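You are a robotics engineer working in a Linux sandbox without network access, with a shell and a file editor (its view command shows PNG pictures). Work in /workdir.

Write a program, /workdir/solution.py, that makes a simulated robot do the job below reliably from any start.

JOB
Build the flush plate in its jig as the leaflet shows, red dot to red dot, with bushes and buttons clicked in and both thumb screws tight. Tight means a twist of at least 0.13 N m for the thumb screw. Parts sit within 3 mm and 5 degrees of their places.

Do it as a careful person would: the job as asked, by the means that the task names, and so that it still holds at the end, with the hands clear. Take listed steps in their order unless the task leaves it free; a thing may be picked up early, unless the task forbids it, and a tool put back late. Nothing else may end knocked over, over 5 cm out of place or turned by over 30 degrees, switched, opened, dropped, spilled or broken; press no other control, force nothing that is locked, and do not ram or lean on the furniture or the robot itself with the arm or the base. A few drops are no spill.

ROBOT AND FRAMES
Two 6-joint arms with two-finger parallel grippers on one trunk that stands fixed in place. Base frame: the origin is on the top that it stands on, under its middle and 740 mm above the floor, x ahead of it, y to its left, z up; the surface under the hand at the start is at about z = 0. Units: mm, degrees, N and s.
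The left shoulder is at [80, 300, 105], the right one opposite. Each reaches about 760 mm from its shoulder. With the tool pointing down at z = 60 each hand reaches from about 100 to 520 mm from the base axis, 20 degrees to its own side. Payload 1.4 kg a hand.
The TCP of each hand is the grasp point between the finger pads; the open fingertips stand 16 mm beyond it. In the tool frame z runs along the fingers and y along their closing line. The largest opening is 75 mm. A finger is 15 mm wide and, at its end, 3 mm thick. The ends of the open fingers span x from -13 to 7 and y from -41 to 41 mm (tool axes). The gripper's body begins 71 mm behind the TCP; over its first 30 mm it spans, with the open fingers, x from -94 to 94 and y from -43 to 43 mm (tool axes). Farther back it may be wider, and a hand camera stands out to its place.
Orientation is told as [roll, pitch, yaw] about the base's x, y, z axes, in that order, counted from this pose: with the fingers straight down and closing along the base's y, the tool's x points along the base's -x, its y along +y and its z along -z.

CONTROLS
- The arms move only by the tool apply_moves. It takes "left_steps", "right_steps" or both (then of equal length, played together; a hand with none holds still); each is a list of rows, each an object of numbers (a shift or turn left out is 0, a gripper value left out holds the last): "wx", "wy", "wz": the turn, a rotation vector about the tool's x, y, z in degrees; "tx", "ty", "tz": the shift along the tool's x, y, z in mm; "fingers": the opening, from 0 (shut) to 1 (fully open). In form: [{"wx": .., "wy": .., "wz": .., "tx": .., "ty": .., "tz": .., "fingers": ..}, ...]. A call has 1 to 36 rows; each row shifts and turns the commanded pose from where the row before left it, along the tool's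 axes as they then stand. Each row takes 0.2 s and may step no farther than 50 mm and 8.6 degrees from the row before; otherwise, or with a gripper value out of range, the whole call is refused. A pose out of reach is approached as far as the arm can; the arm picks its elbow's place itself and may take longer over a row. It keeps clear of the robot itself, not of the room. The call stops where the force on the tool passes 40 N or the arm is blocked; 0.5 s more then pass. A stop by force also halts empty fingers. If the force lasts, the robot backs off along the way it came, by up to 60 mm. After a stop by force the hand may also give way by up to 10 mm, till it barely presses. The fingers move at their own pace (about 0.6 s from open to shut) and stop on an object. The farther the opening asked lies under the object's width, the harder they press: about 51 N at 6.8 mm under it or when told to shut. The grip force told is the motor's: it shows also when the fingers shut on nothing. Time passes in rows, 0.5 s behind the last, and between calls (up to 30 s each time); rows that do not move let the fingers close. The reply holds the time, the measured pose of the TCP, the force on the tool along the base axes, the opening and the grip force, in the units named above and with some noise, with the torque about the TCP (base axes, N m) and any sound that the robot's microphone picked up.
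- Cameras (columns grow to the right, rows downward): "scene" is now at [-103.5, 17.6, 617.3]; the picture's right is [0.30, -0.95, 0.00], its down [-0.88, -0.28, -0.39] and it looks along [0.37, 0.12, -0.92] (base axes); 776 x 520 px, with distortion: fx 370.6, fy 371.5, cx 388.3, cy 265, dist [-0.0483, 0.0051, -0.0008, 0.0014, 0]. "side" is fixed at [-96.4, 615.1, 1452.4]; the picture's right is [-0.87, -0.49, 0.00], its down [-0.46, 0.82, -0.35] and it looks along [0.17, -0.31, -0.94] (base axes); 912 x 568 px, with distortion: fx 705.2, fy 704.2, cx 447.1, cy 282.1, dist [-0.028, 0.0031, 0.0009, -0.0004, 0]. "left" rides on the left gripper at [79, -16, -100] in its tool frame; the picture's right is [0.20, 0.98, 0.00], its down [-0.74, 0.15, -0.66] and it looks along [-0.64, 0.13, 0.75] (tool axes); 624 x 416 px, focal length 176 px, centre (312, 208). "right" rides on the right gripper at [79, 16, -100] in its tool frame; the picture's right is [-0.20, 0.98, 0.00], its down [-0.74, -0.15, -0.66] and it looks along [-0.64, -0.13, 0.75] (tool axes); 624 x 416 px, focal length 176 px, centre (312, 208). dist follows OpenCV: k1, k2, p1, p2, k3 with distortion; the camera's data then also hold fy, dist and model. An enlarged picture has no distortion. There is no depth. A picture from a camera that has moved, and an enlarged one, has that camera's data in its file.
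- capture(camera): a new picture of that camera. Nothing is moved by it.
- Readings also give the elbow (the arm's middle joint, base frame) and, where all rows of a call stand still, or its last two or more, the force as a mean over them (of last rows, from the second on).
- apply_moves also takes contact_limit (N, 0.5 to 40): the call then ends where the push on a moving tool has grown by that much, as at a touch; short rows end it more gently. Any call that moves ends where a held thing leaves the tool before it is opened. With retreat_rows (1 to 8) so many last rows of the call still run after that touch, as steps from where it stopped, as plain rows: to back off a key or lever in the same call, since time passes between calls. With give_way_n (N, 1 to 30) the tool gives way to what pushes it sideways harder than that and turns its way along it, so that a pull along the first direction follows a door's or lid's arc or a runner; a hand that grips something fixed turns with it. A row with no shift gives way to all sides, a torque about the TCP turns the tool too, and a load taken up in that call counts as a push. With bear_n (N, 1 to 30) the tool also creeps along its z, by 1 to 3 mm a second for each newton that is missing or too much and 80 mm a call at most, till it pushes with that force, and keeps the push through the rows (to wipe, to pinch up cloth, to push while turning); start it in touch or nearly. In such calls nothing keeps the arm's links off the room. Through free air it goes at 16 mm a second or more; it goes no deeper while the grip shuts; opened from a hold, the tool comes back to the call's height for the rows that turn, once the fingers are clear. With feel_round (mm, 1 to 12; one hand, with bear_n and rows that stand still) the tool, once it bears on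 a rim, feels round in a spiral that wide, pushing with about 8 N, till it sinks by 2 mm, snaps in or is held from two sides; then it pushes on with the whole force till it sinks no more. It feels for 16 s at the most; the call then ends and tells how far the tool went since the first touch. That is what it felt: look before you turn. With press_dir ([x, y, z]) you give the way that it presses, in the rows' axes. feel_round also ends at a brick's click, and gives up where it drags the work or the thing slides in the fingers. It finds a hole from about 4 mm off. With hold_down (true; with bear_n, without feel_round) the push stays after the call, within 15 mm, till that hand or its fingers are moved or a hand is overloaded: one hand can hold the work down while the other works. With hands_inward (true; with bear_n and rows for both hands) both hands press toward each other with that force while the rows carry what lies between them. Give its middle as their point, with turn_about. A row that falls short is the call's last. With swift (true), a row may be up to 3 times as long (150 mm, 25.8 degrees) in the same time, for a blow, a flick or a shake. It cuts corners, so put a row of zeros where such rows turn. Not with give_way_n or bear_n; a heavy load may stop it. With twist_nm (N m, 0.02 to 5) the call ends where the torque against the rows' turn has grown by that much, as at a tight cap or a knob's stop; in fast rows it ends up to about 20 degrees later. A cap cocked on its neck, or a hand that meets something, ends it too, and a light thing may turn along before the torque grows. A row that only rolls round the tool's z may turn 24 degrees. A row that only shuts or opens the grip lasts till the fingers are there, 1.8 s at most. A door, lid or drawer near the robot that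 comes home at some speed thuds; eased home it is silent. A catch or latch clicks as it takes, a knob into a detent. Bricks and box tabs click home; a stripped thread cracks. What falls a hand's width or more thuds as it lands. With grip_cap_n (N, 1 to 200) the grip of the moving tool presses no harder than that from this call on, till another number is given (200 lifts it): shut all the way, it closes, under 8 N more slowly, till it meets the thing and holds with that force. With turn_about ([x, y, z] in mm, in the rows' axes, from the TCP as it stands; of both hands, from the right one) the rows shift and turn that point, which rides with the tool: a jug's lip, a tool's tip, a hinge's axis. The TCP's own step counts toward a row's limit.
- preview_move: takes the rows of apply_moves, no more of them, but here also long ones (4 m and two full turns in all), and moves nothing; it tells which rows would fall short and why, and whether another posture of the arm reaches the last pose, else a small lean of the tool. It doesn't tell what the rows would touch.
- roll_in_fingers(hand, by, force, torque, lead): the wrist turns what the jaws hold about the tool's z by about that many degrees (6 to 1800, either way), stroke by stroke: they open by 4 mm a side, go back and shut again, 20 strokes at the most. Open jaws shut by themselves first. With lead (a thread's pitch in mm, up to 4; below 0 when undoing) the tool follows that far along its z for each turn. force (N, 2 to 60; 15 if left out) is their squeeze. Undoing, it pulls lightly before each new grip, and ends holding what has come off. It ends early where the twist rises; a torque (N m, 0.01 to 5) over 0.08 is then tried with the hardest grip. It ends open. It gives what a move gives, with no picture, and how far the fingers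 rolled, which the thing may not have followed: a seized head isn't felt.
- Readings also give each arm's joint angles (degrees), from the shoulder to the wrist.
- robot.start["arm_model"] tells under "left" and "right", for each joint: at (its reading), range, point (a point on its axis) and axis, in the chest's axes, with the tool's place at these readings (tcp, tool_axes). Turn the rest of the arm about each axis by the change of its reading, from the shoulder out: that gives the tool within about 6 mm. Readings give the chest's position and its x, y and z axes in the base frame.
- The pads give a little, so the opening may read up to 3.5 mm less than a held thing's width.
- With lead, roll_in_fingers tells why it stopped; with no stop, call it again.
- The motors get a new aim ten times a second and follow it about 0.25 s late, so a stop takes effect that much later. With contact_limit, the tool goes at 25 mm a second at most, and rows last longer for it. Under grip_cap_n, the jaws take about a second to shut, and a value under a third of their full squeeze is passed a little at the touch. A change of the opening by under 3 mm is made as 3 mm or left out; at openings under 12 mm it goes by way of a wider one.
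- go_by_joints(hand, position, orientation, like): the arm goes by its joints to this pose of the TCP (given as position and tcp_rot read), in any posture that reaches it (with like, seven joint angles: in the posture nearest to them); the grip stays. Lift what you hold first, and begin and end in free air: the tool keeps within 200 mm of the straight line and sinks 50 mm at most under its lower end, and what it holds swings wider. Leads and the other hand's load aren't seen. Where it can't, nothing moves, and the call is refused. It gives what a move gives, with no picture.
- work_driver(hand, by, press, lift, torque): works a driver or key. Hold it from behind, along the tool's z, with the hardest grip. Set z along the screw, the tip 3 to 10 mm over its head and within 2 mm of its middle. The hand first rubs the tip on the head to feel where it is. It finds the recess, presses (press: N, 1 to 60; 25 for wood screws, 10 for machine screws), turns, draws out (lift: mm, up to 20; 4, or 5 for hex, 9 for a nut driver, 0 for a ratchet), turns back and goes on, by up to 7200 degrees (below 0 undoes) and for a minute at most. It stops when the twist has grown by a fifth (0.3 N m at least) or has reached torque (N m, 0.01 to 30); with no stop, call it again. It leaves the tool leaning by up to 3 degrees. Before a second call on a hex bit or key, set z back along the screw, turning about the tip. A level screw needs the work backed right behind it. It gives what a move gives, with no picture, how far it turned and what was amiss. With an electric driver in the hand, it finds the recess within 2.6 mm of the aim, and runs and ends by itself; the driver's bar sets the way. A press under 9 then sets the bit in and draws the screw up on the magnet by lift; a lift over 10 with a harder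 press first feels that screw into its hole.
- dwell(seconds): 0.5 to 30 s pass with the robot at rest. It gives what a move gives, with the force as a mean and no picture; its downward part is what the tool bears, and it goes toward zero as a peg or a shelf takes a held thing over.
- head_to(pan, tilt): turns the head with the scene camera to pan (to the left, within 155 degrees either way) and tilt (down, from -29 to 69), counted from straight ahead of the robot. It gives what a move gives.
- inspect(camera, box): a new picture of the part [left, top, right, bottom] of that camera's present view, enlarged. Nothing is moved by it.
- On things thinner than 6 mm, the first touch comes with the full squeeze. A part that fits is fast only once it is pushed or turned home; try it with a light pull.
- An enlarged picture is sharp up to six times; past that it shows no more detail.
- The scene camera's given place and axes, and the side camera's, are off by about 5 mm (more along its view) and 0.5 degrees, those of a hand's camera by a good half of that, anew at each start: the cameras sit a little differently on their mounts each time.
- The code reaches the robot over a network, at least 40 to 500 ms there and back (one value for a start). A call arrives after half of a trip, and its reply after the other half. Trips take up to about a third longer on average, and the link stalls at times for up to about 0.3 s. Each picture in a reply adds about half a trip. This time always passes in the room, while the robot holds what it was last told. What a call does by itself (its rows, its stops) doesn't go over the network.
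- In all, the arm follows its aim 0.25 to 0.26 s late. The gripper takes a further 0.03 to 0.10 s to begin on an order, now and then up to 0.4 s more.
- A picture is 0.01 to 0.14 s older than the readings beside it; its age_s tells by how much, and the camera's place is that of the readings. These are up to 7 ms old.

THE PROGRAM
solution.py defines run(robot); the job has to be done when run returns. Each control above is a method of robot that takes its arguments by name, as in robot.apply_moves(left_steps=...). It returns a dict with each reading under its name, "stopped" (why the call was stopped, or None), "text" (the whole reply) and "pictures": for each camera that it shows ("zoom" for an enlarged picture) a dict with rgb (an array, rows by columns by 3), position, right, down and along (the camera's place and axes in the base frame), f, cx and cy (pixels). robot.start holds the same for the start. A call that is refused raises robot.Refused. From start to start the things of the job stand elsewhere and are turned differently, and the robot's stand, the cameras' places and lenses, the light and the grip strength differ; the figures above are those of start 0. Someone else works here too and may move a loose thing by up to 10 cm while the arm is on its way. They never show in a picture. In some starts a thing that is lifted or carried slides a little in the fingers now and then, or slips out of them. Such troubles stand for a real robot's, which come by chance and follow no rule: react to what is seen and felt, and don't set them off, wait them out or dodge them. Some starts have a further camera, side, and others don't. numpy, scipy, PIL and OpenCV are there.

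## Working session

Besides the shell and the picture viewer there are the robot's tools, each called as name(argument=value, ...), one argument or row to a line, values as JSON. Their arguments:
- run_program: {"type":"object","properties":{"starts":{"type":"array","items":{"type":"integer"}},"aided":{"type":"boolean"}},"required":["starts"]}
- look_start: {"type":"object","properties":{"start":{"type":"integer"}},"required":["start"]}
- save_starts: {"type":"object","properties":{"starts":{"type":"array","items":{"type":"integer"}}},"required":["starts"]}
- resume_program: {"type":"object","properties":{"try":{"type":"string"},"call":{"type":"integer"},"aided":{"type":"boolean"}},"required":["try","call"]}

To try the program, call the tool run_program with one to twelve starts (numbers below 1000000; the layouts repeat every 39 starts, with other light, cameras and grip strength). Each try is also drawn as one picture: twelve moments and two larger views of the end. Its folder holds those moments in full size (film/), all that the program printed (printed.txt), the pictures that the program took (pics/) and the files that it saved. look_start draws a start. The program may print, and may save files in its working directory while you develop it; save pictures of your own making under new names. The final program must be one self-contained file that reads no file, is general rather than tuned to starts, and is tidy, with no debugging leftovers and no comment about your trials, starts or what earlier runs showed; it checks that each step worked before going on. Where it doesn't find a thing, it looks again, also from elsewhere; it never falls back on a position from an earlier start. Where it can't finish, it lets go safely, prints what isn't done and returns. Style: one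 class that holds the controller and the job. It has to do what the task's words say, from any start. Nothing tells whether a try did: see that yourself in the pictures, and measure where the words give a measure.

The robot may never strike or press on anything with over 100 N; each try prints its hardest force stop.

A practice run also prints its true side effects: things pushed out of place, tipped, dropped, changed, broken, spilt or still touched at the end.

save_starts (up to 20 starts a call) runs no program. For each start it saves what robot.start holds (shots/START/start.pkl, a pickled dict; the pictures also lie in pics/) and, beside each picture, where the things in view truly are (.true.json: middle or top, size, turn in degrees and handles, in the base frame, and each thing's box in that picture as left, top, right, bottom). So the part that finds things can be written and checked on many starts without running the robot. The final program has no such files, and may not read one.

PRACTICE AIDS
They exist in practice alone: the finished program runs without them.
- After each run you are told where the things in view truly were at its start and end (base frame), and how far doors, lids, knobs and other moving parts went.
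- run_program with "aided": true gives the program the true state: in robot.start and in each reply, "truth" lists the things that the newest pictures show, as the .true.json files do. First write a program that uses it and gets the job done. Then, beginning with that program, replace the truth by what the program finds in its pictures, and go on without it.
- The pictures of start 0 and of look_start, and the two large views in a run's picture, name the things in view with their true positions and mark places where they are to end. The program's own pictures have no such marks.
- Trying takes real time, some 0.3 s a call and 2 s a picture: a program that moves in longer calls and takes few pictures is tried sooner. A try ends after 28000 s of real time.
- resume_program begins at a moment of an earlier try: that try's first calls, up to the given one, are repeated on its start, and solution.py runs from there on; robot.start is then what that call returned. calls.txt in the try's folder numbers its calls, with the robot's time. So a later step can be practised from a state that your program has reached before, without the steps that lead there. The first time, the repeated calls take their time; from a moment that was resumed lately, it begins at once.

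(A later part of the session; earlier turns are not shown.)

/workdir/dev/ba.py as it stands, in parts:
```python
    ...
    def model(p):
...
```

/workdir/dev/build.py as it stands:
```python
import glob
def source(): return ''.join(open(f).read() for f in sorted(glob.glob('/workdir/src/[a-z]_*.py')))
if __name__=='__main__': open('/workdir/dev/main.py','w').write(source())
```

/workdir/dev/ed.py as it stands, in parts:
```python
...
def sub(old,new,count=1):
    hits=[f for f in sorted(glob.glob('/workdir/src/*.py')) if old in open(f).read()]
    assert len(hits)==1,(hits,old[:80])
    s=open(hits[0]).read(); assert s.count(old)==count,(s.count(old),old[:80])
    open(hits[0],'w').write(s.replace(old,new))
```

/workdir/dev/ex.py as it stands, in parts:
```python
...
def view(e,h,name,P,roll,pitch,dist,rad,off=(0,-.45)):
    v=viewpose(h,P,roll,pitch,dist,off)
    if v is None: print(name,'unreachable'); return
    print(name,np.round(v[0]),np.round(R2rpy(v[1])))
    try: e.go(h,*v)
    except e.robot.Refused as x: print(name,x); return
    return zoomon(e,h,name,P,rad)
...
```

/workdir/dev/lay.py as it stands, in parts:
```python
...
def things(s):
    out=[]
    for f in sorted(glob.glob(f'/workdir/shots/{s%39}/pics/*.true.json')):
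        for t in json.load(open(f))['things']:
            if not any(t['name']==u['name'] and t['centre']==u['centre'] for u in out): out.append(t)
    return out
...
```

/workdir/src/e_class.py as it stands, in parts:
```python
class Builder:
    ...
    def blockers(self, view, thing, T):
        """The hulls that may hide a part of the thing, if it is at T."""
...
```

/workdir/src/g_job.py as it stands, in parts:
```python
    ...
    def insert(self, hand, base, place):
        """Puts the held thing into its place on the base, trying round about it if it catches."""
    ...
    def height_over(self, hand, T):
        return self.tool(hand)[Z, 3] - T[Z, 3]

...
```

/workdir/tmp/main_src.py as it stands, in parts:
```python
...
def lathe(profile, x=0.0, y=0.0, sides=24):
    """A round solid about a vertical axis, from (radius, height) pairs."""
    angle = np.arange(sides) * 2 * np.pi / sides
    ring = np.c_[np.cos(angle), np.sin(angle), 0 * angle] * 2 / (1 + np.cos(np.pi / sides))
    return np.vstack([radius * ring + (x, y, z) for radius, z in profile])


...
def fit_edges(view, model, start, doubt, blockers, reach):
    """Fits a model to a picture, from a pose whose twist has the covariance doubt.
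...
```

```bash
cd /workdir; sed -n 231,460p src/g_job*; cat dev/hooks.py
```

```text
        return max((joints[run[free[run]]] for run in runs), key=len)

    def tighten(self, step):
        """Runs a screw down stroke by stroke, the last ones with the hardest grip, until the twist stops the hand."""
        screw, tips = step.thing, shift(*step.place[:2, 3], PLATE_TOP + 4)
        hand = max(HANDS, key=lambda hand: len(self.stroke_for(hand, self.plate.T @ tips))
                   - norm(self.middle(screw) - BASE[hand]) / 50)
        self.make_ready(hand)
        stops = 0
        for count in range(40):
            stroke = self.stroke_for(hand, self.plate.T @ tips)
            if len(stroke) < 6:
                raise RuntimeError("no hand can turn the screw")
            T = self.frames(hand, stroke[0])[6]
            if count == 0:
                self.hover(hand, T, 45, FULL_OPENING)
                self.take_bearings(hand)
                self.approach(hand, T, 18, 2, 32)
            else:
                self.move(hand, stroke[np.abs(stroke[:, 5] - self.joints(hand)[5]).argmin()::-1])
            self.observe(self.look(hand, self.middle(screw), 60), self.plate)
            self.loosen(screw, (0, 0, 1, 0, 0, 0))
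            if not self.sight(hand, screw):
                self.withdraw(hand)
                self.check(hand, step)
            left = (inv(self.plate.T) @ screw.T)[Z, 3] - PLATE_TOP
            if stops == 2 and left < 2:
                step.fast = True
                return self.withdraw(hand)
            self.approach(hand, T, 0, 1.2)
            self.grip(hand, 0, grip_cap_n=15 if left > 3 and count < 8 else 200)
            if abs(self.opening(hand) - 21) > 2:
                raise RuntimeError("the fingers have not got hold of the screw")
            stopped = self.follow(hand, stroke, twist_nm=TWIST)
            stops = min(stops + 1, 2) if stopped else 0
            self.grip(hand, 32)
        raise RuntimeError("the screw does not get tight")

    def release(self, hand, gap=4):
        thing = self.held(hand)
        T = self.where(thing)
        self.bear(hand, 0)
        self.grip(hand, self.opening(hand) + 2 + 2 * gap)
        self.assume(thing, T, (1, 1, 1, 2, 2, 2))

    # The job

    def lost(self):
        return [thing for thing in self.things if thing.T is None]

    def survey(self):
        """Finds the table and the things on it, with the arms first as they stand and then out of the way."""
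        self.scan(LOOKALIKES[:2])
        self.rest = {hand: self.folded(hand, PARKING[0]) for hand in HANDS}
        for turn in range(9):
            if self.lost() or turn == 0:
                self.look_further(turn)
        self.find("jig")
        self.surveyed = True

    def look_further(self, turn):
        """Searches with the head while the arms point one way or another, and with the hands' cameras."""
        if turn % 9 < len(PARKING):
            for hand in HANDS:
                self.travel(hand, self.folded(hand, PARKING[turn % 9]))
            self.scan()
        else:
            self.explore(turn % 2)

    def fetch(self, name, goal):
        """Gets a thing of that name into a hand with a grasp that suits the goal, by way of the table if need be."""
        for _ in range(12):
            for leeway in (0, 1):
                plan = min((self.plan(thing, goal, leeway) for thing in self.find(name)), key=lambda plan: plan.cost)
                if plan.cost < np.inf:
                    break
            stuck = plan.cost == np.inf or sum(map(len, plan.thing.tried.values())) > 2
            if stuck and (push := self.plan_shove(plan.thing)).cost < np.inf:
                self.shove(push)
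            elif plan.cost == np.inf:
                plan.thing.T = None
                raise RuntimeError(f"no grasp takes the {name} to its place")
            elif self.take(plan):
                if plan.stop is None:
                    return plan.hand
                self.put_down(plan.hand, plan.stop)
        raise RuntimeError(f"the {name} cannot be got hold of")

    def find(self, name):
        """The loose things of that name; they are searched for if none is known."""
        for turn in range(20):
            found = [thing for thing in self.known() if thing.name == name and not thing.built]
            if found:
                return found
            self.look_further(turn)
        raise RuntimeError(f"no {name} is found")

    def sits(self, hand, step):
        """Whether a close look shows a step's part in its place; None if it does not show the part at all."""
        thing = step.thing
        reach = 7 if step.name == "screw" else 0
        for doubt in (1.5, 5):
            self.assume(thing, step.place, (doubt, doubt, doubt + reach / 2, *[2 * doubt] * 3), base=step.base)
            if self.sight(hand, thing, 4 + reach / 2):
                off = inv(step.base.T @ step.place) @ thing.T
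                beside = off[:3, 3] - (0, 0, np.clip(off[Z, 3], -reach, 0))
                ray = (inv(thing.T) @ self.tool(hand) @ self.brackets[hand])[:3, 3]
                unseen = ray * np.clip(beside @ ray / (ray @ ray), -DEPTH_DOUBT, DEPTH_DOUBT)
                return norm(beside - unseen) < 2.7 and off[Z, Z] > np.cos(np.radians(7))
        return None

    def check(self, hand, step):
        """Takes a part as built if it sits in its place, as seen from where the hand is or from elsewhere."""
        thing, seen = step.thing, None
        for roll in (None, 60, -60):
            if roll is not None:
                self.travel(hand, self.viewpoint(hand, (step.base.T @ step.place)[:3, 3], roll), FULL_OPENING)
            self.take_bearings(hand)
            thing.built = True
            sits = self.sits(hand, step)
            if sits:
                return
            seen = seen if sits is None else thing.T
        step.thing, step.fast, thing.built, thing.T = None, False, False, None
        if seen is not None:
            self.assume(thing, seen, (2, 2, 2, 4, 4, 4))
        raise RuntimeError(f"the {thing.name} does not sit in its place")

    def fit(self, step):
        """Fetches a part and puts it in its place."""
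        hand = self.fetch(step.name, step.base.T @ step.place)
        thing, self.clicked = self.held(hand), False
        self.insert(hand, step.base, step.place)
        if step.name == "bush":
            self.press(hand, 26)
        self.release(hand)
        step.thing, step.fast = thing, self.clicked if step.name in CLICKS else step.name != "screw"
        self.reviewed = False
        if step.base is not self.jig:
            self.loosen(step.base, PLAY)
        self.withdraw(hand)
        self.check(hand, step)

    def review(self):
        """Looks again at the loose inner parts before they are covered."""
        hand = nearer_hand(self.middle(self.frame))
        self.make_ready(hand)
        self.travel(hand, self.viewpoint(hand, self.middle(self.frame)), FULL_OPENING)
        for step in self.stages[3] + self.stages[4]:
            self.check(hand, step)
        self.reviewed = True

    def recover(self):
        """Frees the hands after a setback, and looks round them for what has been lost."""
        for hand in HANDS:
            thing = self.held(hand)
            if thing:
                self.grip(hand, 0)
                if self.opening(hand) < max(thing.width - 5, 1.5):
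                    thing.T = thing.hand = thing = None
            if not thing and self.reply[hand + "_grip_force"] > 3:
                self.grip(hand, self.opening(hand) + 12)
            if thing or np.abs(self.joints(hand) - self.rest[hand]).max() > 8:
                self.bear(hand, 0)
                self.withdraw(hand, 20)
                if thing:
                    self.sight(hand, thing)
                    self.put_down(hand)
                self.grip(hand, FULL_OPENING)
                self.search(self.take_bearings(hand))

    def undone(self):
        """What is still to be done, in the leaflet's order: a description, a method and its arguments."""
        jobs = [] if self.surveyed else [("find the things", self.survey)]
        for stage in self.stages:
            empty = [step for step in stage if step.thing is None]
            if stage[0].name in ("plate", "large button") and len(empty) == len(stage) and not self.reviewed:
                jobs.append(("look over the inner parts", self.review))
            jobs += [(f"put in a {step.name}", self.fit, step) for step in empty]
            jobs += [(f"click in a {step.name}", self.click, step) for step in stage
                     if step.name in CLICKS and not step.fast]
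            jobs += [("tighten a screw", self.tighten, step) for step in stage
                     if step.name == "screw" and not step.fast]
        return jobs

    def work(self):
        """Works through the leaflet, and gives up where the same job keeps failing."""
        setbacks, shaken = [], False
        while (jobs := self.undone()) and setbacks.count(jobs[0][0]) < 10:
            task, method, *arguments = jobs[0]
            try:
                if shaken:
                    self.recover()
                shaken = False
                method(*arguments)
            except (RuntimeError, self.robot.Refused) as trouble:
                self.note(task, trouble)
                setbacks.append(task)
                shaken = True
        self.finish()

    @staticmethod
    def note(task, trouble):
        print(f"Setback while trying to {task}: {trouble}")

    def finish(self):
        """Lets go, brings the hands clear and tells how far the job has got."""
        for action, *arguments in [(self.recover,)] * any(map(self.held, HANDS)) + [(self.park, h) for h in HANDS]:
            try:
                action(*arguments)
            except (RuntimeError, self.robot.Refused) as trouble:
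                self.note("clear the hands", trouble)
        jobs = [job[0] for job in self.undone()]
        print("Not done: " + ", ".join(jobs) if jobs else "The flush plate is built.")


def run(robot):
    Builder(robot).work()
import sys, os, pickle, time, traceback, functools, json
sys.path.insert(0,'/workdir/dev')
import build, types
M=types.ModuleType('main'); sys.modules['main']=M
SRC=build.source().replace('                if merit - kind.merit > best:','                NOTE(merit,name,score,T[2,2])\n                if merit - kind.merit > best:'); M.NOTE=lambda *a:N['merits'].append(a); open('main_src.py','w').write(SRC); exec(compile(SRC,os.path.abspath('main_src.py'),'exec'),M.__dict__)
from main import *
STEPS=[s for g in LEAFLET for s in g]
cv2.setNumThreads(1)
np.set_printoptions(precision=1,suppress=True,linewidth=200)
LOG=open('log.txt','w'); REC=open('rec.pkl','wb'); N=dict(calls=0,pic=0); CUR=[None]
def log(*a):
    b=CUR[0]; print(f"[{N['calls']:4d} {b.reply['clock'] if b else 0:6.1f}]",*a,file=LOG,flush=True)
class Spy:
    def __init__(s,robot): s._r=robot; s.start=robot.start; s.Refused=robot.Refused
    def __getattr__(s,k):
        f=getattr(s._r,k)
        def g(**kw):
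            if N['calls']>N.get('limit',1400): raise KeyError('too many calls')
            N['calls']+=1; r=f(**kw)
            if 'truth' in r: N['truth']=r['truth']
            pickle.dump((k,kw,{a:({c:{x:y for x,y in p.items() if x!='rgb'} for c,p in v.items()} if a=='pictures' else v) for a,v in r.items() if a not in('text','arm_model')}),REC); REC.flush()
            if k=='preview_move':
                if 'every row' not in r['text']: log('  PREVIEW',r['text'][:120])
            elif k not in('capture','inspect','head_to'):
                h=kw.get('hand') or('left' if 'left_steps' in kw else 'right')
                extra={a:b for a,b in r.items() if a not in s.start and a not in('truth',) and 'joints allow' not in a and 'mean force' not in a}
                opts={a:b for a,b in kw.items() if not a.endswith('_steps') and a not in('hand','press_dir')}
                rows=kw.get(h+'_steps',[])
                log(' ',k[:5],h[0],len(rows),opts or '',f"f={rows[0]['fingers']*75:.0f}" if rows and 'fingers' in rows[0] else '','->',np.array(r[h+'_position']),'F',np.array(r[h+'_force']),'w',r[h+'_grip_width'],r[h+'_grip_force'],r['stopped'] or '',extra or '')
            return r
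        return g
_view_of=M.view_of
def view_of2(pic,cam,cast):
    v=_view_of(pic,cam,cast); N['pic']+=1; v.n=N['calls']; v.im=pic['rgb'][:,:,::-1].copy(); return v
M.view_of=view_of2
def overlay(view,model,T,colour,blk=()):
    for u in project(view,carry(T,visible_edges(view,model,T,blk)[:,:3])): cv2.circle(view.im,tuple(np.round(u*16).astype(int)),14,colour,-1,cv2.LINE_AA,4)
    os.makedirs('o',exist_ok=True); cv2.imwrite(f'o/{view.n:04d}.jpg',view.im,[1,92])
def short(T): 
    return f"{T[:3,3]} tilt {np.degrees(np.arccos(np.clip(T[2,2],-1,1))):.1f} yaw {np.degrees(np.arctan2(T[1,0],T[0,0])) if abs(T[2,2])>.7 else np.degrees(np.arctan2(T[1,2],T[0,2])):.1f}"
def wrap(name):
    def deco(post):
        f=getattr(Builder,name)
        @functools.wraps(f)
        def g(self,*a,**k): return post(f,self,*a,**k)
        setattr(Builder,name,g)
    return deco
@wrap('__init__')
def _(f,self,robot): CUR[0]=None; f(self,robot); CUR[0]=self
@wrap('match')
def _(f,self,view,thing,*a,**k):
    if not hasattr(thing,'hand'): thing.hand=None
    r=f(self,view,thing,*a,**k); N['fit']=r; N.setdefault('fits',[]).append(r); r.eye=view.eye.copy(); return r
@wrap('observe')
def _(f,self,view,thing,*a,**k):
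    N['fits']=[]; r=f(self,view,thing,*a,**k); fit=N['fits'][0]
    if len(N['fits'])>1 and (N['fit'].support>fit.support+.08 or fit.x@fit.x>40): log('SLID',thing.name,f'{fit.support:.2f} chi {fit.x@fit.x:.0f} -> {N["fit"].support:.2f}'); fit=N['fit']
    view.eye=fit.eye
    overlay(view,thing.kind.model,fit.T,(255,255,0) if r else (0,0,255),self.blockers(view,thing,fit.T)); view.eye=self.eye(view)
    log('see',view.camera[0],thing.name,'held' if thing.hand else '','OK' if r else 'NO',f'sup {fit.support:.2f} seen {fit.seen:.2f} chi {fit.x@fit.x:.1f} d',fit.x@fit.basis,short(self.where(thing)))
    return r
@wrap('recognise')
def _(f,self,view,hint,names):
    N['merits']=[]; r=f(self,view,hint,names); log('recognise',view.n,hint[:2],names[0],'->',r[0],short(r[1]) if r[0] else '',' '.join(f'{n}:{m:.2f}({a:.2f},{z:.0f})' for m,n,a,z in sorted(N['merits'])[::-1][:3])); os.makedirs('o',exist_ok=True); cv2.imwrite(f'o/{view.n:04d}.jpg',view.im,[1,92]); return r
@wrap('take')
def _(f,self,p):
    thing=p.thing; T=thing.T@p.grasp
    log('PLAN',thing.name,short(thing.T),p.hand,f'cost {p.cost:.1f} rise {p.rise:.0f} w {p.width} q',self.posture(p.hand,T).round(),'tilt',round(np.degrees(np.arccos(-T[2,2]))),'via '+short(p.stop[1]) if p.stop is not None else ''); return f(self,p)
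@wrap('shove')
def _(f,self,p):
    thing=p.thing; log('SHOVE',thing.name,short(thing.T),p.hand,f'cost {p.cost:.1f} q',self.posture(p.hand,p.start).round(),'tilt',round(np.degrees(np.arccos(-p.start[2,2]))),p.start[:3,3],'->',p.end[:3,3]); f(self,p); log('SHOVED',short(thing.T) if thing.T is not None else None)
def dump(b,name):
    d={k:v for k,v in b.__dict__.items() if k not in('robot','heights','reply','things','jig','rack','frame','plate','lenses','stages')}
    d['stages']=[[(st.thing.block if st.thing else None,st.fast) for st in g] for g in b.stages]
    d['things']=[{k:(v.block if k=='base' and v else v) for k,v in t.__dict__.items() if k!='kind'} for t in b.things]
    d['lenses']={c:SimpleNamespace(**{k:x for k,x in v.__dict__.items() if k not in('tone','classes','im')}) for c,v in b.lenses.items()}
    d['reply']={k:v for k,v in b.reply.items() if k not in('pictures','arm_model')}
    import gzip; pickle.dump(d,gzip.open(name,'wb',1))
def restore(b,name):
    import gzip; d=pickle.load(gzip.open(name))
    for t,e in zip(b.things,d.pop('things')):
        t.__dict__.update(e)
        if t.base is not None: t.base=b.things[t.base if isinstance(t.base,int) else t.base.block]
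    for g,e in zip(b.stages,d.pop('stages',[])):
        for st,(k,f) in zip(g,e): st.thing,st.fast=None if k is None else b.things[k],f
    if 'root' not in d:
        P=d.pop('P'); blocks=d.pop('blocks'); b.root=dict(ROOT)
        for k,u in blocks.items():
            for l,v in blocks.items(): b.P[b.blocks[k],b.blocks[l]]=P[u,v]
        for h in HANDS: r=b.blocks['root',h]; b.P[r]=0; b.P[:,r]=0; b.P[r,r]=np.eye(6)*1e-6
    b.__dict__.update(d)
def maps(b,name):
    b.map_heights(); h=b.heights[1][::5,::5]
    im=np.dstack([b.not_green*90+(b.room<1)*80,b.green*110+b.table*40,np.clip(h*5.,0,255)+(h>0)*60]).clip(0,255).astype(np.uint8)
    cv2.imwrite(name,im.transpose(1,0,2)[::-1,::-1])
def blank(start=0):
    st=pickle.load(open(f'/workdir/shots/{start}/start.pkl','rb'))
    return Builder(SimpleNamespace(start=st))
def load_pic(f):
    d=json.load(open(f[:-4]+'.json')); d['rgb']=cv2.imread(f)[:,:,::-1].copy(); return d
def resumed(robot,pkl):
    """Builder restored from a dump; the resumed robot.start supplies the readings."""
    st=pickle.load(open('/workdir/shots/0/start.pkl','rb'))
    spy=Spy(robot); real=spy.start; spy.start=st; b=Builder(spy); spy.start=real
    restore(b,'/workdir/runs/'+pkl)
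    if 'left_position' in real: b.reply=real
    N['calls']=b.__dict__.get('ncalls',0)
    return b
_dump=dump
def dump(b,name): b.ncalls=N['calls']; _dump(b,name); log('DUMP',name)
def rel(b,thing,base,place):
    T=inv(base.T@place)@b.where(thing); return f"{T[:3,3]} tilt {np.degrees(np.arccos(min(1,T[2,2]))):.1f} yaw {np.degrees(np.arctan2(T[1,0],T[0,0])):.1f}"
def guard(f):
    def run(robot):
        try: f(robot)
        except Exception as e: print(repr(e)[:100]); log('CRASH',traceback.format_exc()[-700:]); dump(CUR[0],'crash.pkl')
        print('cpu',round(time.process_time()),'calls',N['calls'])
    return run
@wrap('sink')
def _(f,self,hand,T,early):
    a=self.tool(hand)[:3,3]-T[:3,3]; r=f(self,hand,T,early); log('SINK',self.held(hand).name,r,'from',a,'to',self.tool(hand)[:3,3]-T[:3,3],'early',early); return r
@wrap('aim')
def _(f,self,hand,base,place):
    r=f(self,hand,base,place); t=self.held(hand)
    if 'truth' in N and base is not self.jig:
        L=N['truth'] if isinstance(N['truth'],list) else N['truth']['things']
        for u in L: N[u['name']]=np.array(u['centre'])
        u=min(L,key=lambda u:norm(u['centre']-self.middle(t))+100*(t.name.split()[-1] not in u['name']))
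        e=self.middle(t)-self.middle(base)-(u['centre']-N['back frame' if base is self.frame else 'face plate'])
        ray=self.middle(t)-(self.tool(hand)@self.brackets[hand])[:3,3]; ray/=norm(ray)
        log('TRUTH',t.name,hand[0],'est-true',e,f'deep {e@ray:.1f} side {norm(e-ray*(e@ray)):.1f}','tilt',u['tilt'],short(self.where(t)).split('tilt')[1][:5])
    return r
def note(task,trouble):
    log('SETBACK',task,':',trouble); N['setbacks']=N.get('setbacks',0)+1
    if N['setbacks']>N.get('most',6): raise KeyError('too many setbacks')
Builder.note=staticmethod(note)
def job(name):
    @wrap(name)
    def _(f,self,*a):
        log('STEP',name,a[0].name if a else ''); f(self,*a)
        log('DONE',name,*((a[0].name,a[0].fast,rel(self,a[0].thing,a[0].base,a[0].place)) if a else ('lost',[t.name for t in self.lost()])))
        dump(self,f"c{N['calls']}.pkl")
for name in('survey','fit','click','tighten','review'): job(name)
@wrap('sits')
def _(f,self,hand,step):
    r=f(self,hand,step)
    if not r: log('SITS',step.name,r,rel(self,step.thing,step.base,step.place))
    return r
def full(robot):
    b=Builder(Spy(robot)); b.work()
@wrap('follow')
def _(f,self,hand,waypoints,*a,**k):
    q0=self.joints(hand); l0=self.lead[hand].copy(); r=f(self,hand,waypoints,*a,**k)
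    pickle.dump(('follow',dict(hand=hand,q0=q0,l0=l0,goal=waypoints[-1],q1=self.joints(hand),l1=self.lead[hand].copy(),n=N['calls'],prev=waypoints[-2] if len(waypoints)>1 else q0),{}),REC); return r
NAMES={'back frame':'frame','face plate':'plate','blue push rod':'blue rod','green push rod':'green rod','guide bush':'bush','thumb screw':'screw'}
def survey_only(robot):
    b=Builder(Spy(robot)); b.survey(); dump(b,'survey.pkl'); print('lost',[t.name for t in b.lost()])
```

```bash
cd /workdir; cat dev/ed.py dev/off.py dev/off2.py dev/replay.py dev/head.txt; cat dev/lay.py | head -30
```

```text
import glob
def sub(old,new,count=1):
    hits=[f for f in sorted(glob.glob('/workdir/src/*.py')) if old in open(f).read()]
    assert len(hits)==1,(hits,old[:80])
    s=open(hits[0]).read(); assert s.count(old)==count,(s.count(old),old[:80])
    open(hits[0],'w').write(s.replace(old,new))
import sys; sys.path.insert(0,'/workdir/dev')
from hooks import *
from lay import things
NAMES={'back frame':'frame','face plate':'plate','blue push rod':'blue rod','green push rod':'green rod','guide bush':'bush','thumb screw':'screw'}
def true_pose(u):
    name=NAMES.get(u['name'],u['name']); k=KINDS[name]; yaw,tilt=u['yaw'],u['tilt']
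    if 45<tilt<135: R=about(Z,yaw+(180 if name=='screw' else -90))@about(Y,tilt)
    else: R=about(Z,yaw)@about(Y,tilt if tilt>20 else 0)
    T=shift(*u['centre'])@R@shift(*-k.model.middle)
    low=carry(T,k.model.corners)[:,2].min()
    if abs(low)<2.5: T=shift(z=-low)@T
    return name,T
def scenario(s):
    b=blank(s); L=things(s)
    for u in L:
        if NAMES.get(u['name'],u['name']) not in KINDS: continue
        name,T=true_pose(u)
        if b.missing(name): b.assume(b.missing(name)[0],T,(1,)*6)
    sp=[u for u in L if u['name']=='spring']; mid=np.mean([u['centre'] for u in sp],0)
    rack=shift(*mid[:2])@about(Z,sp[0]['yaw'])@shift(40,-24)
    view=b.lenses['scene']; view.eye=b.eye(view); b.chart(view)
    wood=coloured(view,'wood'); sc=lambda T:sample(wood,project(view,carry(T,level_grid(np.arange(-150,150,10),np.arange(-70,70,10),18).reshape(-1,3)))[None]).mean()
    jigs=[shift(x,y)@about(Z,-90) for x in(245,295) for y in range(-320,331,50)] if s%39!=22 else [shift(406,201)@about(Z,-135)]
    jigs=[T for T in jigs if norm(T[:2,3]-rack[:2,3])>270]
    b.assume(b.rack,rack,(1,)*6); b.assume(b.jig,max(jigs,key=sc),(1,)*6)
    b.green[:]=False; b.not_green[:]=False; b.chart(view)
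    for h in HANDS: b.rest[h]=b.folded(h,65)
    return b
def why(b,s,t):
    b.map_heights(); k=t.kind; txt=''
    for h in HANDS:
        P=(t.T@k.spins[:,None]@k.grasps).reshape(-1,4,4); W=np.tile(k.widths,len(k.spins)); ok=(P[:,2,2]<-.5)&(np.abs(P[:,2,1])<.3); P,W=P[ok],W[ok]
        q=b.posture(h,P); sp=b.spare(h,q); ok=sp>2
        txt+=f' {h[0]} r={norm(b.middle(t)[:2]-BASE[h][:2]):.0f} spare {sp.max():.0f}'
        if ok.any():
            P,q,W=P[ok],q[ok],W[ok]; cl=b.clearance(h,q,b.rest[OTHER[h]]); ti=np.array([b.headroom(carry(p,finger_points(w+8)),1) for p,w in zip(P,W)]); ov=b.headroom(carry(P,b.bodies[h]),10)
            txt+=f' n{len(P)} clear {cl.max():.0f} tight {ti.max():.1f} over {ov.max():.0f} all {((cl>5)&(ti>.8)&(ov>5)).sum()}'
    print('WHY',s,t.name,b.middle(t).round(),short(t.T)[short(t.T).index('tilt'):],'room',read_map(b.room,b.middle(t),CELL).round(),txt)
if __name__=='__main__':
    for s in map(int,sys.argv[1:]):
        b=scenario(s); out=[]
        for n,(name,base,place) in enumerate(STEPS):
            base=b.first(base); goal=base.T@place
            c=[t for t in b.known() if t.name==name and not t.built]
            if not c:
                out.append(name[:3]+'?'); continue
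            w=name[:3]+':'
            for _ in range(4):
                for lee in(0,1):
                    p=min((b.plan(t,goal,lee) for t in c),key=lambda p:p.cost)
                    if p.cost<np.inf: break
                t=p.thing
                if p.cost==np.inf: w+='FAIL'; why(b,s,t); break
                w+=f"{p.hand[0]}{p.cost:.0f}"+'*'*lee
                if p.stop is None: break
                t.T=p.stop[1]
            out.append(w); t.T=goal; t.built=True
        print(s,b.jig.T[:2,3].round(),' '.join(out),flush=True)
import sys; sys.path.insert(0,'/workdir/dev')
from off import *
import glob
def load(run):
    s=int(run.split('start')[1]); b=blank(s%39)
    f=glob.glob(f'/workdir/runs/{run}/survey.pkl') or sorted(glob.glob(f'/workdir/runs/{run}/c[0-9]*.pkl'),key=lambda f:int(f.split('/c')[-1][:-4]))
    restore(b,f[0])
    if b.walls is None:
        view=b.lenses['scene']; g,n=b.green.copy(),b.not_green.copy()
        view.eye=b.eye(view); view.classes=np.zeros(view.size[::-1],int); cov=b.covered; b.covered=lambda v,a:np.ones(view.size[::-1],bool); b.chart(view); del b.covered
        b.rest={h:b.folded(h,PARKING[0]) for h in HANDS}
    for u in things(s):
        if NAMES.get(u['name'],u['name']) not in KINDS: continue
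        name,T=true_pose(u); mid=carry(T,[KINDS[name].model.middle])[0]
        if b.missing(name) and not any(t.name==name and norm(b.middle(t)-mid)<25 for t in b.known()): b.assume(b.missing(name)[0],T,(1,)*6)
    return s,b
def simulate(s,b):
    out=[]
    for n,(name,base,place) in enumerate(STEPS):
        base=b.first(base); goal=base.T@place
        c=[t for t in b.known() if t.name==name and not t.built]
        if not c: out.append(name[:3]+'?'); continue
        w=name[:3]+':'
        for _ in range(5):
            for lee in(0,1):
                p=min((b.plan(t,goal,lee) for t in c),key=lambda p:p.cost)
                if p.cost<np.inf: break
            t=p.thing
            if p.cost==np.inf:
                why(b,s,t); t0=time.time(); q=b.plan_shove(t)
                if q.cost==np.inf: w+='FAIL'; break
                d=(q.end-q.start)[:3,3]; print('  SHOVE',t.name,q.hand,f'{q.cost:.1f}',q.start[:3,3],d,'tilt',round(np.degrees(np.arccos(-q.start[2,2]))),b.posture(q.hand,q.start).round(),f'{time.time()-t0:.0f}s')
                t.T=shift(*d*(1-12/norm(d)))@t.T; w+='S'; continue
            w+=f"{p.hand[0]}{p.cost:.0f}"+'*'*lee
            if p.stop is None: break
            t.T=p.stop[1]
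        out.append(w); t.T=goal; t.built=True
    print(s%39,b.jig.T[:2,3].round(),' '.join(out),flush=True)
if __name__=='__main__':
    for run in sys.argv[1:]: simulate(*load(run))
import sys; sys.path.insert(0,'/workdir/dev')
from hooks import *
import glob
def records(run):
    F=open(f'/workdir/runs/{run}/rec.pkl','rb'); out=[]
    while True:
        try: e=pickle.load(F)
        except Exception: return out
        if e[0]!='follow': out.append(e)
def pictures(run,first=0):
    """call number -> (reply, picture, camera)"""
    R=records(run); files=[f for f in sorted(glob.glob(f'/workdir/runs/{run}/pics/*.png'),key=lambda f:int(f.split('/')[-1].split('_')[0])) if '/000_' not in f]
    out={}; reply=None; k=0
    for n,(name,kw,r) in enumerate(R,first+1):
        if 'left_position' in r and name not in('capture','inspect'): reply=r
        if name in('capture','inspect'):
            p=list(r['pictures'].values())[0]
            for j in range(k,min(k+3,len(files))):
                js=json.load(open(files[j][:-4]+'.json'))
                if abs(js['f']-p['f'])<.2 and abs(js['cx']-p['cx'])<.2 and norm(np.array(js['position'])-p['position'])<.3:
                    out[n]=(reply,files[j],kw['camera'],p); k=j+1; break
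    return out
def dumps(run): return {int(f.split('/c')[-1][:-4]):f for f in sorted(glob.glob(f'/workdir/runs/{run}/c[0-9]*.pkl'),key=lambda f:int(f.split('/c')[-1][:-4]))}
def view_at(b,P,n):
    reply,f,cam,p=P[n]; b.reply=reply; p=dict(p); p['rgb']=cv2.imread(f)[:,:,::-1].copy()
    v=M.view_of(p,cam,b.casts[cam]); v.n=n
    for h in HANDS: b.forget_slack(h)
    v.eye=b.eye(v); return v
import os; os.environ['OPENBLAS_NUM_THREADS']='1'; os.environ['OMP_NUM_THREADS']='1'
import sys; sys.path.insert(0,'/workdir/dev')
from hooks import *
import json,glob,numpy as np
def things(s):
    out=[]
    for f in sorted(glob.glob(f'/workdir/shots/{s%39}/pics/*.true.json')):
        for t in json.load(open(f))['things']:
            if not any(t['name']==u['name'] and t['centre']==u['centre'] for u in out): out.append(t)
    return out
if __name__=='__main__':
    from collections import Counter
    print(Counter(t['name'] for s in range(39) for t in things(s)))
    for s in range(39):
        L=things(s)
        print(s,len(L),' '.join(f"{t['name'][:5]}({t['centre'][0]:.0f},{t['centre'][1]:.0f},{t['yaw']:.0f})" for t in L if t['name'][:4] in('back','face','asse','jig','part','leaf','inst') or 'jig' in t['name']))
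```

```bash
cd /workdir; cat > /tmp/e5.py <<'EOF'
import sys; sys.path.insert(0,'/workdir/dev')
from ed import sub
sub('''        caught = 0
        while (high := self.height_over(hand, T)) > early + 1.2 and caught < 2:''','''        caught, enough = 0, max(early + 2, 4.6)
        while (high := self.height_over(hand, T)) > (enough if caught else early + 1.2) and caught < 2:''')
sub('return self.height_over(hand, T) < early + 2','return self.height_over(hand, T) < enough')
sub('lathe([(8.92, 0.1), (8.92, 9.85)])','lathe([(8.96, 0.05), (8.96, 9.93)])')
sub('box(-33, 4.6, -5.8, 5.8, -4.35, 4.3)','box(-33.1, 4.7, -5.9, 5.9, -4.42, 4.4)')
sub('''        noise = np.square(PICTURE_NOISE) * (norm(T[:3, 3] - view.eye[:3, 3]) / 150) ** np.repeat((2, 0), 3)
        fit = fit_edges(view, thing.kind.model, T, H @ self.P @ H.T + np.diag(noise),
                        self.blockers(view, thing, T), reach)''','''        ray = (inv(T) @ view.eye)[:3, 3]
        noise = np.diag(np.square(PICTURE_NOISE) * (norm(ray) / 150) ** np.repeat((2, 0), 3))
        noise[:3, :3] += np.outer(ray, ray) * DEPTH_DOUBT ** 2 * (thing.kind.model.radius < 100)
        fit = fit_edges(view, thing.kind.model, T, H @ self.P @ H.T + noise, self.blockers(view, thing, T), reach)''')
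EOF
python3 /tmp/e5.py; mkdir -p tmp/w; cd tmp/w; python3 /workdir/dev/off2.py 040_start119 040_start136 040_start141 2>&1 | cut -c1-330; ls /workdir/runs | tail -40 | tr '\n' ' '
```

```text
WHY 119 rocker [ 195. -594.    4.] tilt 1.6 yaw 26.2 room 363.0  l r=904 spare -99 r r=323 spare 50 n337 clear 161 tight -12.1 over 71 all 0
  SHOVE rocker right 1.2 [ 219.3 -600.    19.1] [-49.6  26.1  -0. ] tilt 20 [-63.  12. 116.  35.  11.  32.] 3s
WHY 119 spring [ 334. -552.   15.] tilt 1.1 yaw -13.2 room 220.0  l r=895 spare -99 r r=372 spare 57 n718 clear 200 tight -8.2 over 74 all 0
2 [ 309. -303.] fra:r3 bus:r6r0 bus:r8 blu:r10l5 gre:r12r4 roc:r2 roc:Sr3 spr:r0 spr:r0 spr:r0 spr:FAIL pla:r7 scr:r7l2 scr:r9r4 lar:r1 sma:r8r1
WHY 136 bush [136. 279.   9.] tilt 0.8 yaw -6.1 room 418.0  l r=79 spare 23 n935 clear 21 tight 12.5 over 10 all 6 r r=584 spare 68 n168 clear 14 tight 11.3 over 2 all 0
  SHOVE bush right 8.7 [132.  253.1  16.8] [ 8.5 23.5  0. ] tilt 36 [ 73.  46.  75.  27.  18. -64.] 11s
WHY 136 screw [261. 101.  11.] tilt 90.3 yaw 145.2 room 300.0  l r=283 spare 49 n209 clear 126 tight -14.7 over 45 all 0 r r=449 spare 41 n324 clear 136 tight -8.5 over 45 all 0
  SHOVE screw left 1.9 [274.3 105.1  19.1] [-87.7   7.5  -0. ] tilt 20 [-42.   0. 129.  31.  -1.  -3.] 1s
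19 [295. 281.] fra:l2 bus:l1 bus:Sl12* blu:r9l6 gre:l8l6 roc:l4 roc:r4l1 spr:l0 spr:l1 spr:l1 spr:l1 pla:l9 scr:l6 scr:Sl7l4 lar:l5 sma:l2
WHY 141 blue rod [129. 289.   6.] tilt 81.6 yaw -96.4 room 432.0  l r=70 spare 26 n560 clear -10 tight 2.4 over 21 all 0 r r=593 spare 66 n87 clear -22 tight 1.0 over -16 all 0
  SHOVE blue rod right 10.3 [118.1 251.8  15.2] [10.  22.9  0.1] tilt 48 [ 77.  36. 101.  -5.  10. -81.] 12s
WHY 141 blue rod [134. 301.   6.] tilt 81.6 yaw -96.4 room 425.0  l r=74 spare 25 n575 clear -4 tight 3.8 over 11 all 0 r r=605 spare 67 n81 clear -17 tight 0.3 over -19 all 0
  SHOVE blue rod left 9.5 [145.3 271.5  18.9] [-5.  24.5  0. ] tilt 23 [ -3.  -2. 141.  65.  -0.  31.] 12s
WHY 141 blue rod [132. 313.   6.] tilt 81.6 yaw -96.4 room 430.0  l r=73 spare 26 n564 clear -6 tight 1.9 over 24 all 0 r r=618 spare 65 n69 clear -19 tight 0.3 over -45 all 0
  SHOVE blue rod left 10.0 [144.3 281.1  18.4] [-7.1 24.   0. ] tilt 26 [-13.  -4. 141.  66.  11.  44.] 11s
WHY 141 blue rod [128. 326.   6.] tilt 81.6 yaw -96.4 room 431.0  l r=73 spare 26 n567 clear -9 tight 2.3 over 27 all 0 r r=630 spare 61 n66 clear -24 tight -104.0 over -50 all 0
  SHOVE blue rod left 10.8 [122.9 359.5  15.3] [  5.  -24.5  -0. ] tilt 48 [ 60.  15. 135.  74. -22. -69.] 13s
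WHY 141 blue rod [131. 313.   6.] tilt 81.6 yaw -96.4 room 430.0  l r=72 spare 26 n563 clear -7 tight 1.6 over 12 all 0 r r=617 spare 65 n69 clear -20 tight 0.3 over -45 all 0
  SHOVE blue rod left 10.5 [135.6 276.7  16.7] [-2.8 24.8  0. ] tilt 36 [-37.  -1. 142.  68.  21.  57.] 12s
24 [288. 290.] fra:l3 bus:l1 bus:l1 blu:SSSSS gre:l9 roc:l3 roc:l10 spr:l1 spr:l1 spr:l1 spr:l1 pla:l6 scr:r7l5 scr:r7l5 lar:l1 sma:r6
026_start0 027_start0 028_start0 029_start0 030_start0 031_start0 032_start0 033_start0 034_start0 035_start0 036_start0 037_start0 038_start1 038_start3 038_start4 038_start5 039_start100 039_start102 039_start104 039_start107 039_start109 039_start114 039_start115 039_start86 039_start87 039_start93 039_start94 039_start97 040_start118 040_start119 040_start120 040_start123 040_start126 040_start132 040_start136 040_start139 040_start141 040_start143 040_start150 040_start154 
```

```bash
cd /workdir; python3 - <<'EOF'
import sys; sys.path.insert(0,'dev')
from lay import things
import numpy as np
for s in range(39):
    for t in things(s):
        c=np.array(t['centre']); r=min(np.hypot(c[0]-60,c[1]-300),np.hypot(c[0]-60,c[1]+300)); m=np.hypot(*c[:2])
        if r<135 or m<150: print(s,t['name'],c,'r',round(r),'m',round(m),t['yaw'],t['tilt'])
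EOF
ls shots/24/pics; grep -h "would meet" runs/040*/log.txt | cut -c1-260 | head -20
```

```text
0 thumb screw [ 169. -257.   11.] r 117 m 308 120.0 90
1 rocker [ 76. 174.   5.] r 127 m 190 -139.0 0
3 large button [139.  56.   8.] r 256 m 150 -41.0 0
4 rocker [  72. -125.    5.] r 175 m 144 6.0 0
5 rocker [ 163. -231.    5.] r 124 m 283 120.0 0
5 small button [ 21. 115.   8.] r 189 m 117 -155.0 0
6 rocker [ 127. -240.    5.] r 90 m 272 -83.0 0
7 guide bush [ 28. 107.   9.] r 196 m 111 166.0 0
7 guide bush [135.  -7.   9.] r 302 m 135 -6.0 0
8 guide bush [116. -13.   9.] r 292 m 117 63.0 0
9 rocker [   7. -190.    5.] r 122 m 190 98.0 0
9 green push rod [ 39. -77.   5.] r 224 m 86 166.0 81
9 guide bush [ 54. 176.   9.] r 124 m 184 -26.0 0
9 guide bush [-10. 137.   9.] r 177 m 137 87.0 0
10 guide bush [74. 31.  9.] r 269 m 80 -47.0 0
10 guide bush [171. 238.   9.] r 127 m 293 -11.0 0
11 guide bush [ 189. -303.    9.] r 129 m 357 38.0 0
11 guide bush [67. 83.  9.] r 217 m 107 14.0 0
12 rocker [134.   4.   5.] r 305 m 134 142.0 0
13 blue push rod [104.  67.   5.] r 237 m 124 99.0 81
13 rocker [  37. -109.    5.] r 192 m 115 -111.0 0
13 green push rod [131. -30.   5.] r 279 m 134 166.0 81
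16 rocker [  82. -121.    5.] r 180 m 146 135.0 0
16 guide bush [ 126. -222.    9.] r 102 m 255 115.0 0
19 guide bush [170. 238.   9.] r 126 m 292 34.0 0
19 guide bush [137. 278.   9.] r 80 m 310 -60.0 0
22 blue push rod [  36. -131.    5.] r 171 m 136 76.0 81
22 green push rod [101.  52.   5.] r 251 m 114 -165.0 81
24 blue push rod [136. 281.   5.] r 78 m 312 -6.0 81
24 rocker [58. 70.  5.] r 230 m 91 145.0 0
25 thumb screw [ 175. -341.   15.] r 122 m 383 173.0 180
26 thumb screw [ 141. -402.   11.] r 130 m 426 170.0 90
28 rocker [70. 83.  5.] r 217 m 109 -162.0 0
28 guide bush [103. -91.   9.] r 213 m 137 -171.0 0
29 rocker [ 96. -32.   5.] r 270 m 101 61.0 0
29 guide bush [64. 74.  9.] r 226 m 98 -33.0 0
31 guide bush [127. 266.   9.] r 75 m 295 66.0 0
32 rocker [  89. -116.    5.] r 186 m 146 -139.0 0
33 guide bush [109.  47.   9.] r 258 m 119 145.0 0
34 green push rod [ 108. -190.    5.] r 120 m 219 12.0 81
35 green push rod [ 69. 120.   5.] r 180 m 138 112.0 81
35 guide bush [113.  36.   9.] r 269 m 119 38.0 0
36 blue push rod [ 152. -269.    5.] r 97 m 309 107.0 81
36 rocker [123. -26.   5.] r 281 m 126 177.0 0
36 large button [ 62. 120.   8.] r 180 m 135 -11.0 0
37 rocker [80. 47.  5.] r 254 m 93 -77.0 0
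000_left.json
000_left.png
000_left.true.json
000_right.json
000_right.png
000_right.true.json
000_scene.json
000_scene.png
000_scene.true.json
000_side.json
000_side.png
000_side.true.json
[ 199  284.5]   apply r 5  f=42 -> [ 29.7 194.7  82. ] F [-0.1  2.3  1.4] w 42.0 0.1  {'right hand out of reach, approached as far as the arm can': "row 4 (row 4: the arm would meet the robot's body; short by 10.0 mm and 0.0 degrees)"}
[ 201  286.4]   apply r 1   -> [ 29.7 194.6  81.8] F [0.5 0.8 1.4] w 42.0 0.0  {'right hand out of reach, approached as far as the arm can': "row 1 (row 1: the arm would meet the robot's body; short by 24.0 mm and 2.0 degrees)"}
[ 367  495.3]   apply l 4 {'contact_limit': 12}  -> [ 19.3 -88.4  37.3] F [ 0.3 -0.3 -0.1] w 30.0 0.0  {'left hand out of reach, approached as far as the arm can': "row 2 (row 2: the arm would meet the robot's body; short by 3.0 mm and 0.0 degrees)"}
[ 369  497.2]   apply l 1   -> [ 19.1 -87.8  36.4] F [-0.2  1.3 -0.4] w 30.0 0.1  {'left hand out of reach, approached as far as the arm can': "row 1 (row 1: the arm would meet the robot's body; short by 6.0 mm and 1.0 degrees)"}
[ 370  498.1]   apply l 1   -> [ 19.1 -87.8  36.4] F [ 0.   1.5 -0.8] w 30.0 0.1  {'left hand out of reach, approached as far as the arm can': "row 1 (row 1: the arm would meet the robot's body; short by 7.0 mm and 0.0 degrees)"}
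[ 371  498.9]   apply l 1   -> [ 19.1 -87.8  36.4] F [ 0.   2.6 -0.8] w 30.0 0.0  {'left hand out of reach, approached as far as the arm can': "row 1 (row 1: the arm would meet the robot's body; short by 7.0 mm and 0.0 degrees)"}
[ 384  511.2]   apply l 4 {'contact_limit': 12}  -> [ 20.2 -89.9  39.4] F [-0.2 -0.3  0.5] w 29.8 0.0  {'left hand out of reach, approached as far as the arm can': "row 3 (row 3: the arm would meet the robot's body; short by 5.0 mm and 0.0 degrees)"}
[ 386  513.4]   apply l 1   -> [ 20.3 -89.9  39.3] F [ 0.1 -0.5  0.9] w 29.8 0.1  {'left hand out of reach, approached as far as the arm can': "row 1 (row 1: the arm would meet the robot's body; short by 11.0 mm and 0.0 degrees)"}
[ 387  514.2]   apply l 1   -> [ 20.3 -89.9  39.3] F [ 0.5 -0.4 -0.1] w 29.8 0.1  {'left hand out of reach, approached as far as the arm can': "row 1 (row 1: the arm would meet the robot's body; short by 10.0 mm and 0.0 degrees)"}
[ 388  515.0]   apply l 1   -> [ 20.3 -89.8  39.3] F [-0.2  0.6  1.6] w 29.8 0.0  {'left hand out of reach, approached as far as the arm can': "row 1 (row 1: the arm would meet the robot's body; short by 10.0 mm and 0.0 degrees)"}
[ 514  699.9]   apply r 21  f=75 -> [  23.  -174.7   75.9] F [ 0.5 -0.4  0. ] w 74.7 0.0  {'right hand out of reach, approached as far as the arm can': "row 19 (row 19: the arm would meet the robot's body; short by 6.0 mm and 2.0 degrees)"}
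[ 519  707.3]   apply r 4  f=75 -> [  20.9 -177.1   94.4] F [1.8 0.6 2. ] w 74.7 0.1  {'right hand out of reach, approached as far as the arm can': "row 2 (row 2: the arm would meet the robot's body; short by 11.0 mm and 4.0 degrees)"}
[ 524  711.9]   apply r 4  f=75 -> [  13.3 -179.9   99.8] F [ 1.4 -0.7  2.1] w 74.7 0.0  {'right hand out of reach, approached as far as the arm can': "row 2 (row 2: the arm would meet the robot's body; short by 7.0 mm and 2.0 degrees)"}
[ 529  716.5]   apply r 11  f=75 -> [   6.4 -184.6  109.9] F [0.2 0.4 0.3] w 74.7 0.0  {'right hand out of reach, approached as far as the arm can': "row 3 (row 3: the arm would meet the robot's body; short by 4.0 mm and 3.0 degrees)"}
[ 559  769.9]   apply r 1  f=75 -> [ -27.4 -176.    78.2] F [-0.9 -2.2 -0.6] w 74.5 0.2  {'right hand out of reach, approached as far as the arm can': "row 1 (row 1: the arm would meet the robot's body; short by 4.0 mm and 3.0 degrees)"}
[ 562  771.4]   apply r 6  f=36 -> [ -27.1 -176.    78.4] F [ 0.6 -0.6  1.2] w 62.4 0.0  {'right hand out of reach, approached as far as the arm can': "row 2 (row 2: the arm would meet the robot's body; short by 4.0 mm and 2.0 degrees)"}
[ 169  287.8]   apply l 10  f=75 -> [155.4 306.7 146. ] F [-1.1  2.3  2.5] w 74.9 0.0  {'left hand out of reach, approached as far as the arm can': "row 9 (row 9: the arm would meet the robot's body; short by 3.0 mm and 1.0 degrees)"}
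[ 199  349.8]   apply l 10  f=75 -> [148.8 296.1 142.1] F [-0.4  1.4  1.2] w 74.9 0.1  {'left hand out of reach, approached as far as the arm can': "row 10 (row 10: the arm would meet the robot's body; short by 7.0 mm and 1.0 degrees)"}
[ 216  371.8]   apply r 20  f=75 -> [149.7 302.1 134.2] F [1.8 2.5 0.9] w 74.9 0.1  {'right hand out of reach, approached as far as the arm can': 'row 20 (row 20: the arm would meet the other arm; short by 3.0 mm and 0.0 degrees)'}
[ 297  630.7]   apply r 4   -> [135.4 279.1 281.8] F [-0.3 -4.  -3.2] w 74.7 0.2  {'right hand out of reach, approached as far as the arm can': 'row 3 (row 3: the arm would meet the other arm; short by 14.0 mm and 3.0 degrees)'}
```

```bash
cd /workdir; python3 - <<'EOF'
import cv2,numpy as np,json
ims=[]
for s in (24,19,31,2):
    import glob
    f=sorted(glob.glob(f'shots/{s}/pics/*scene.png'))[0]
    im=cv2.imread(f); ims.append(cv2.resize(im,(776,520)))
cv2.imwrite('v/nb.png',np.vstack([np.hstack(ims[:2]),np.hstack(ims[2:])]))
EOF
```

```text
(no output)
```

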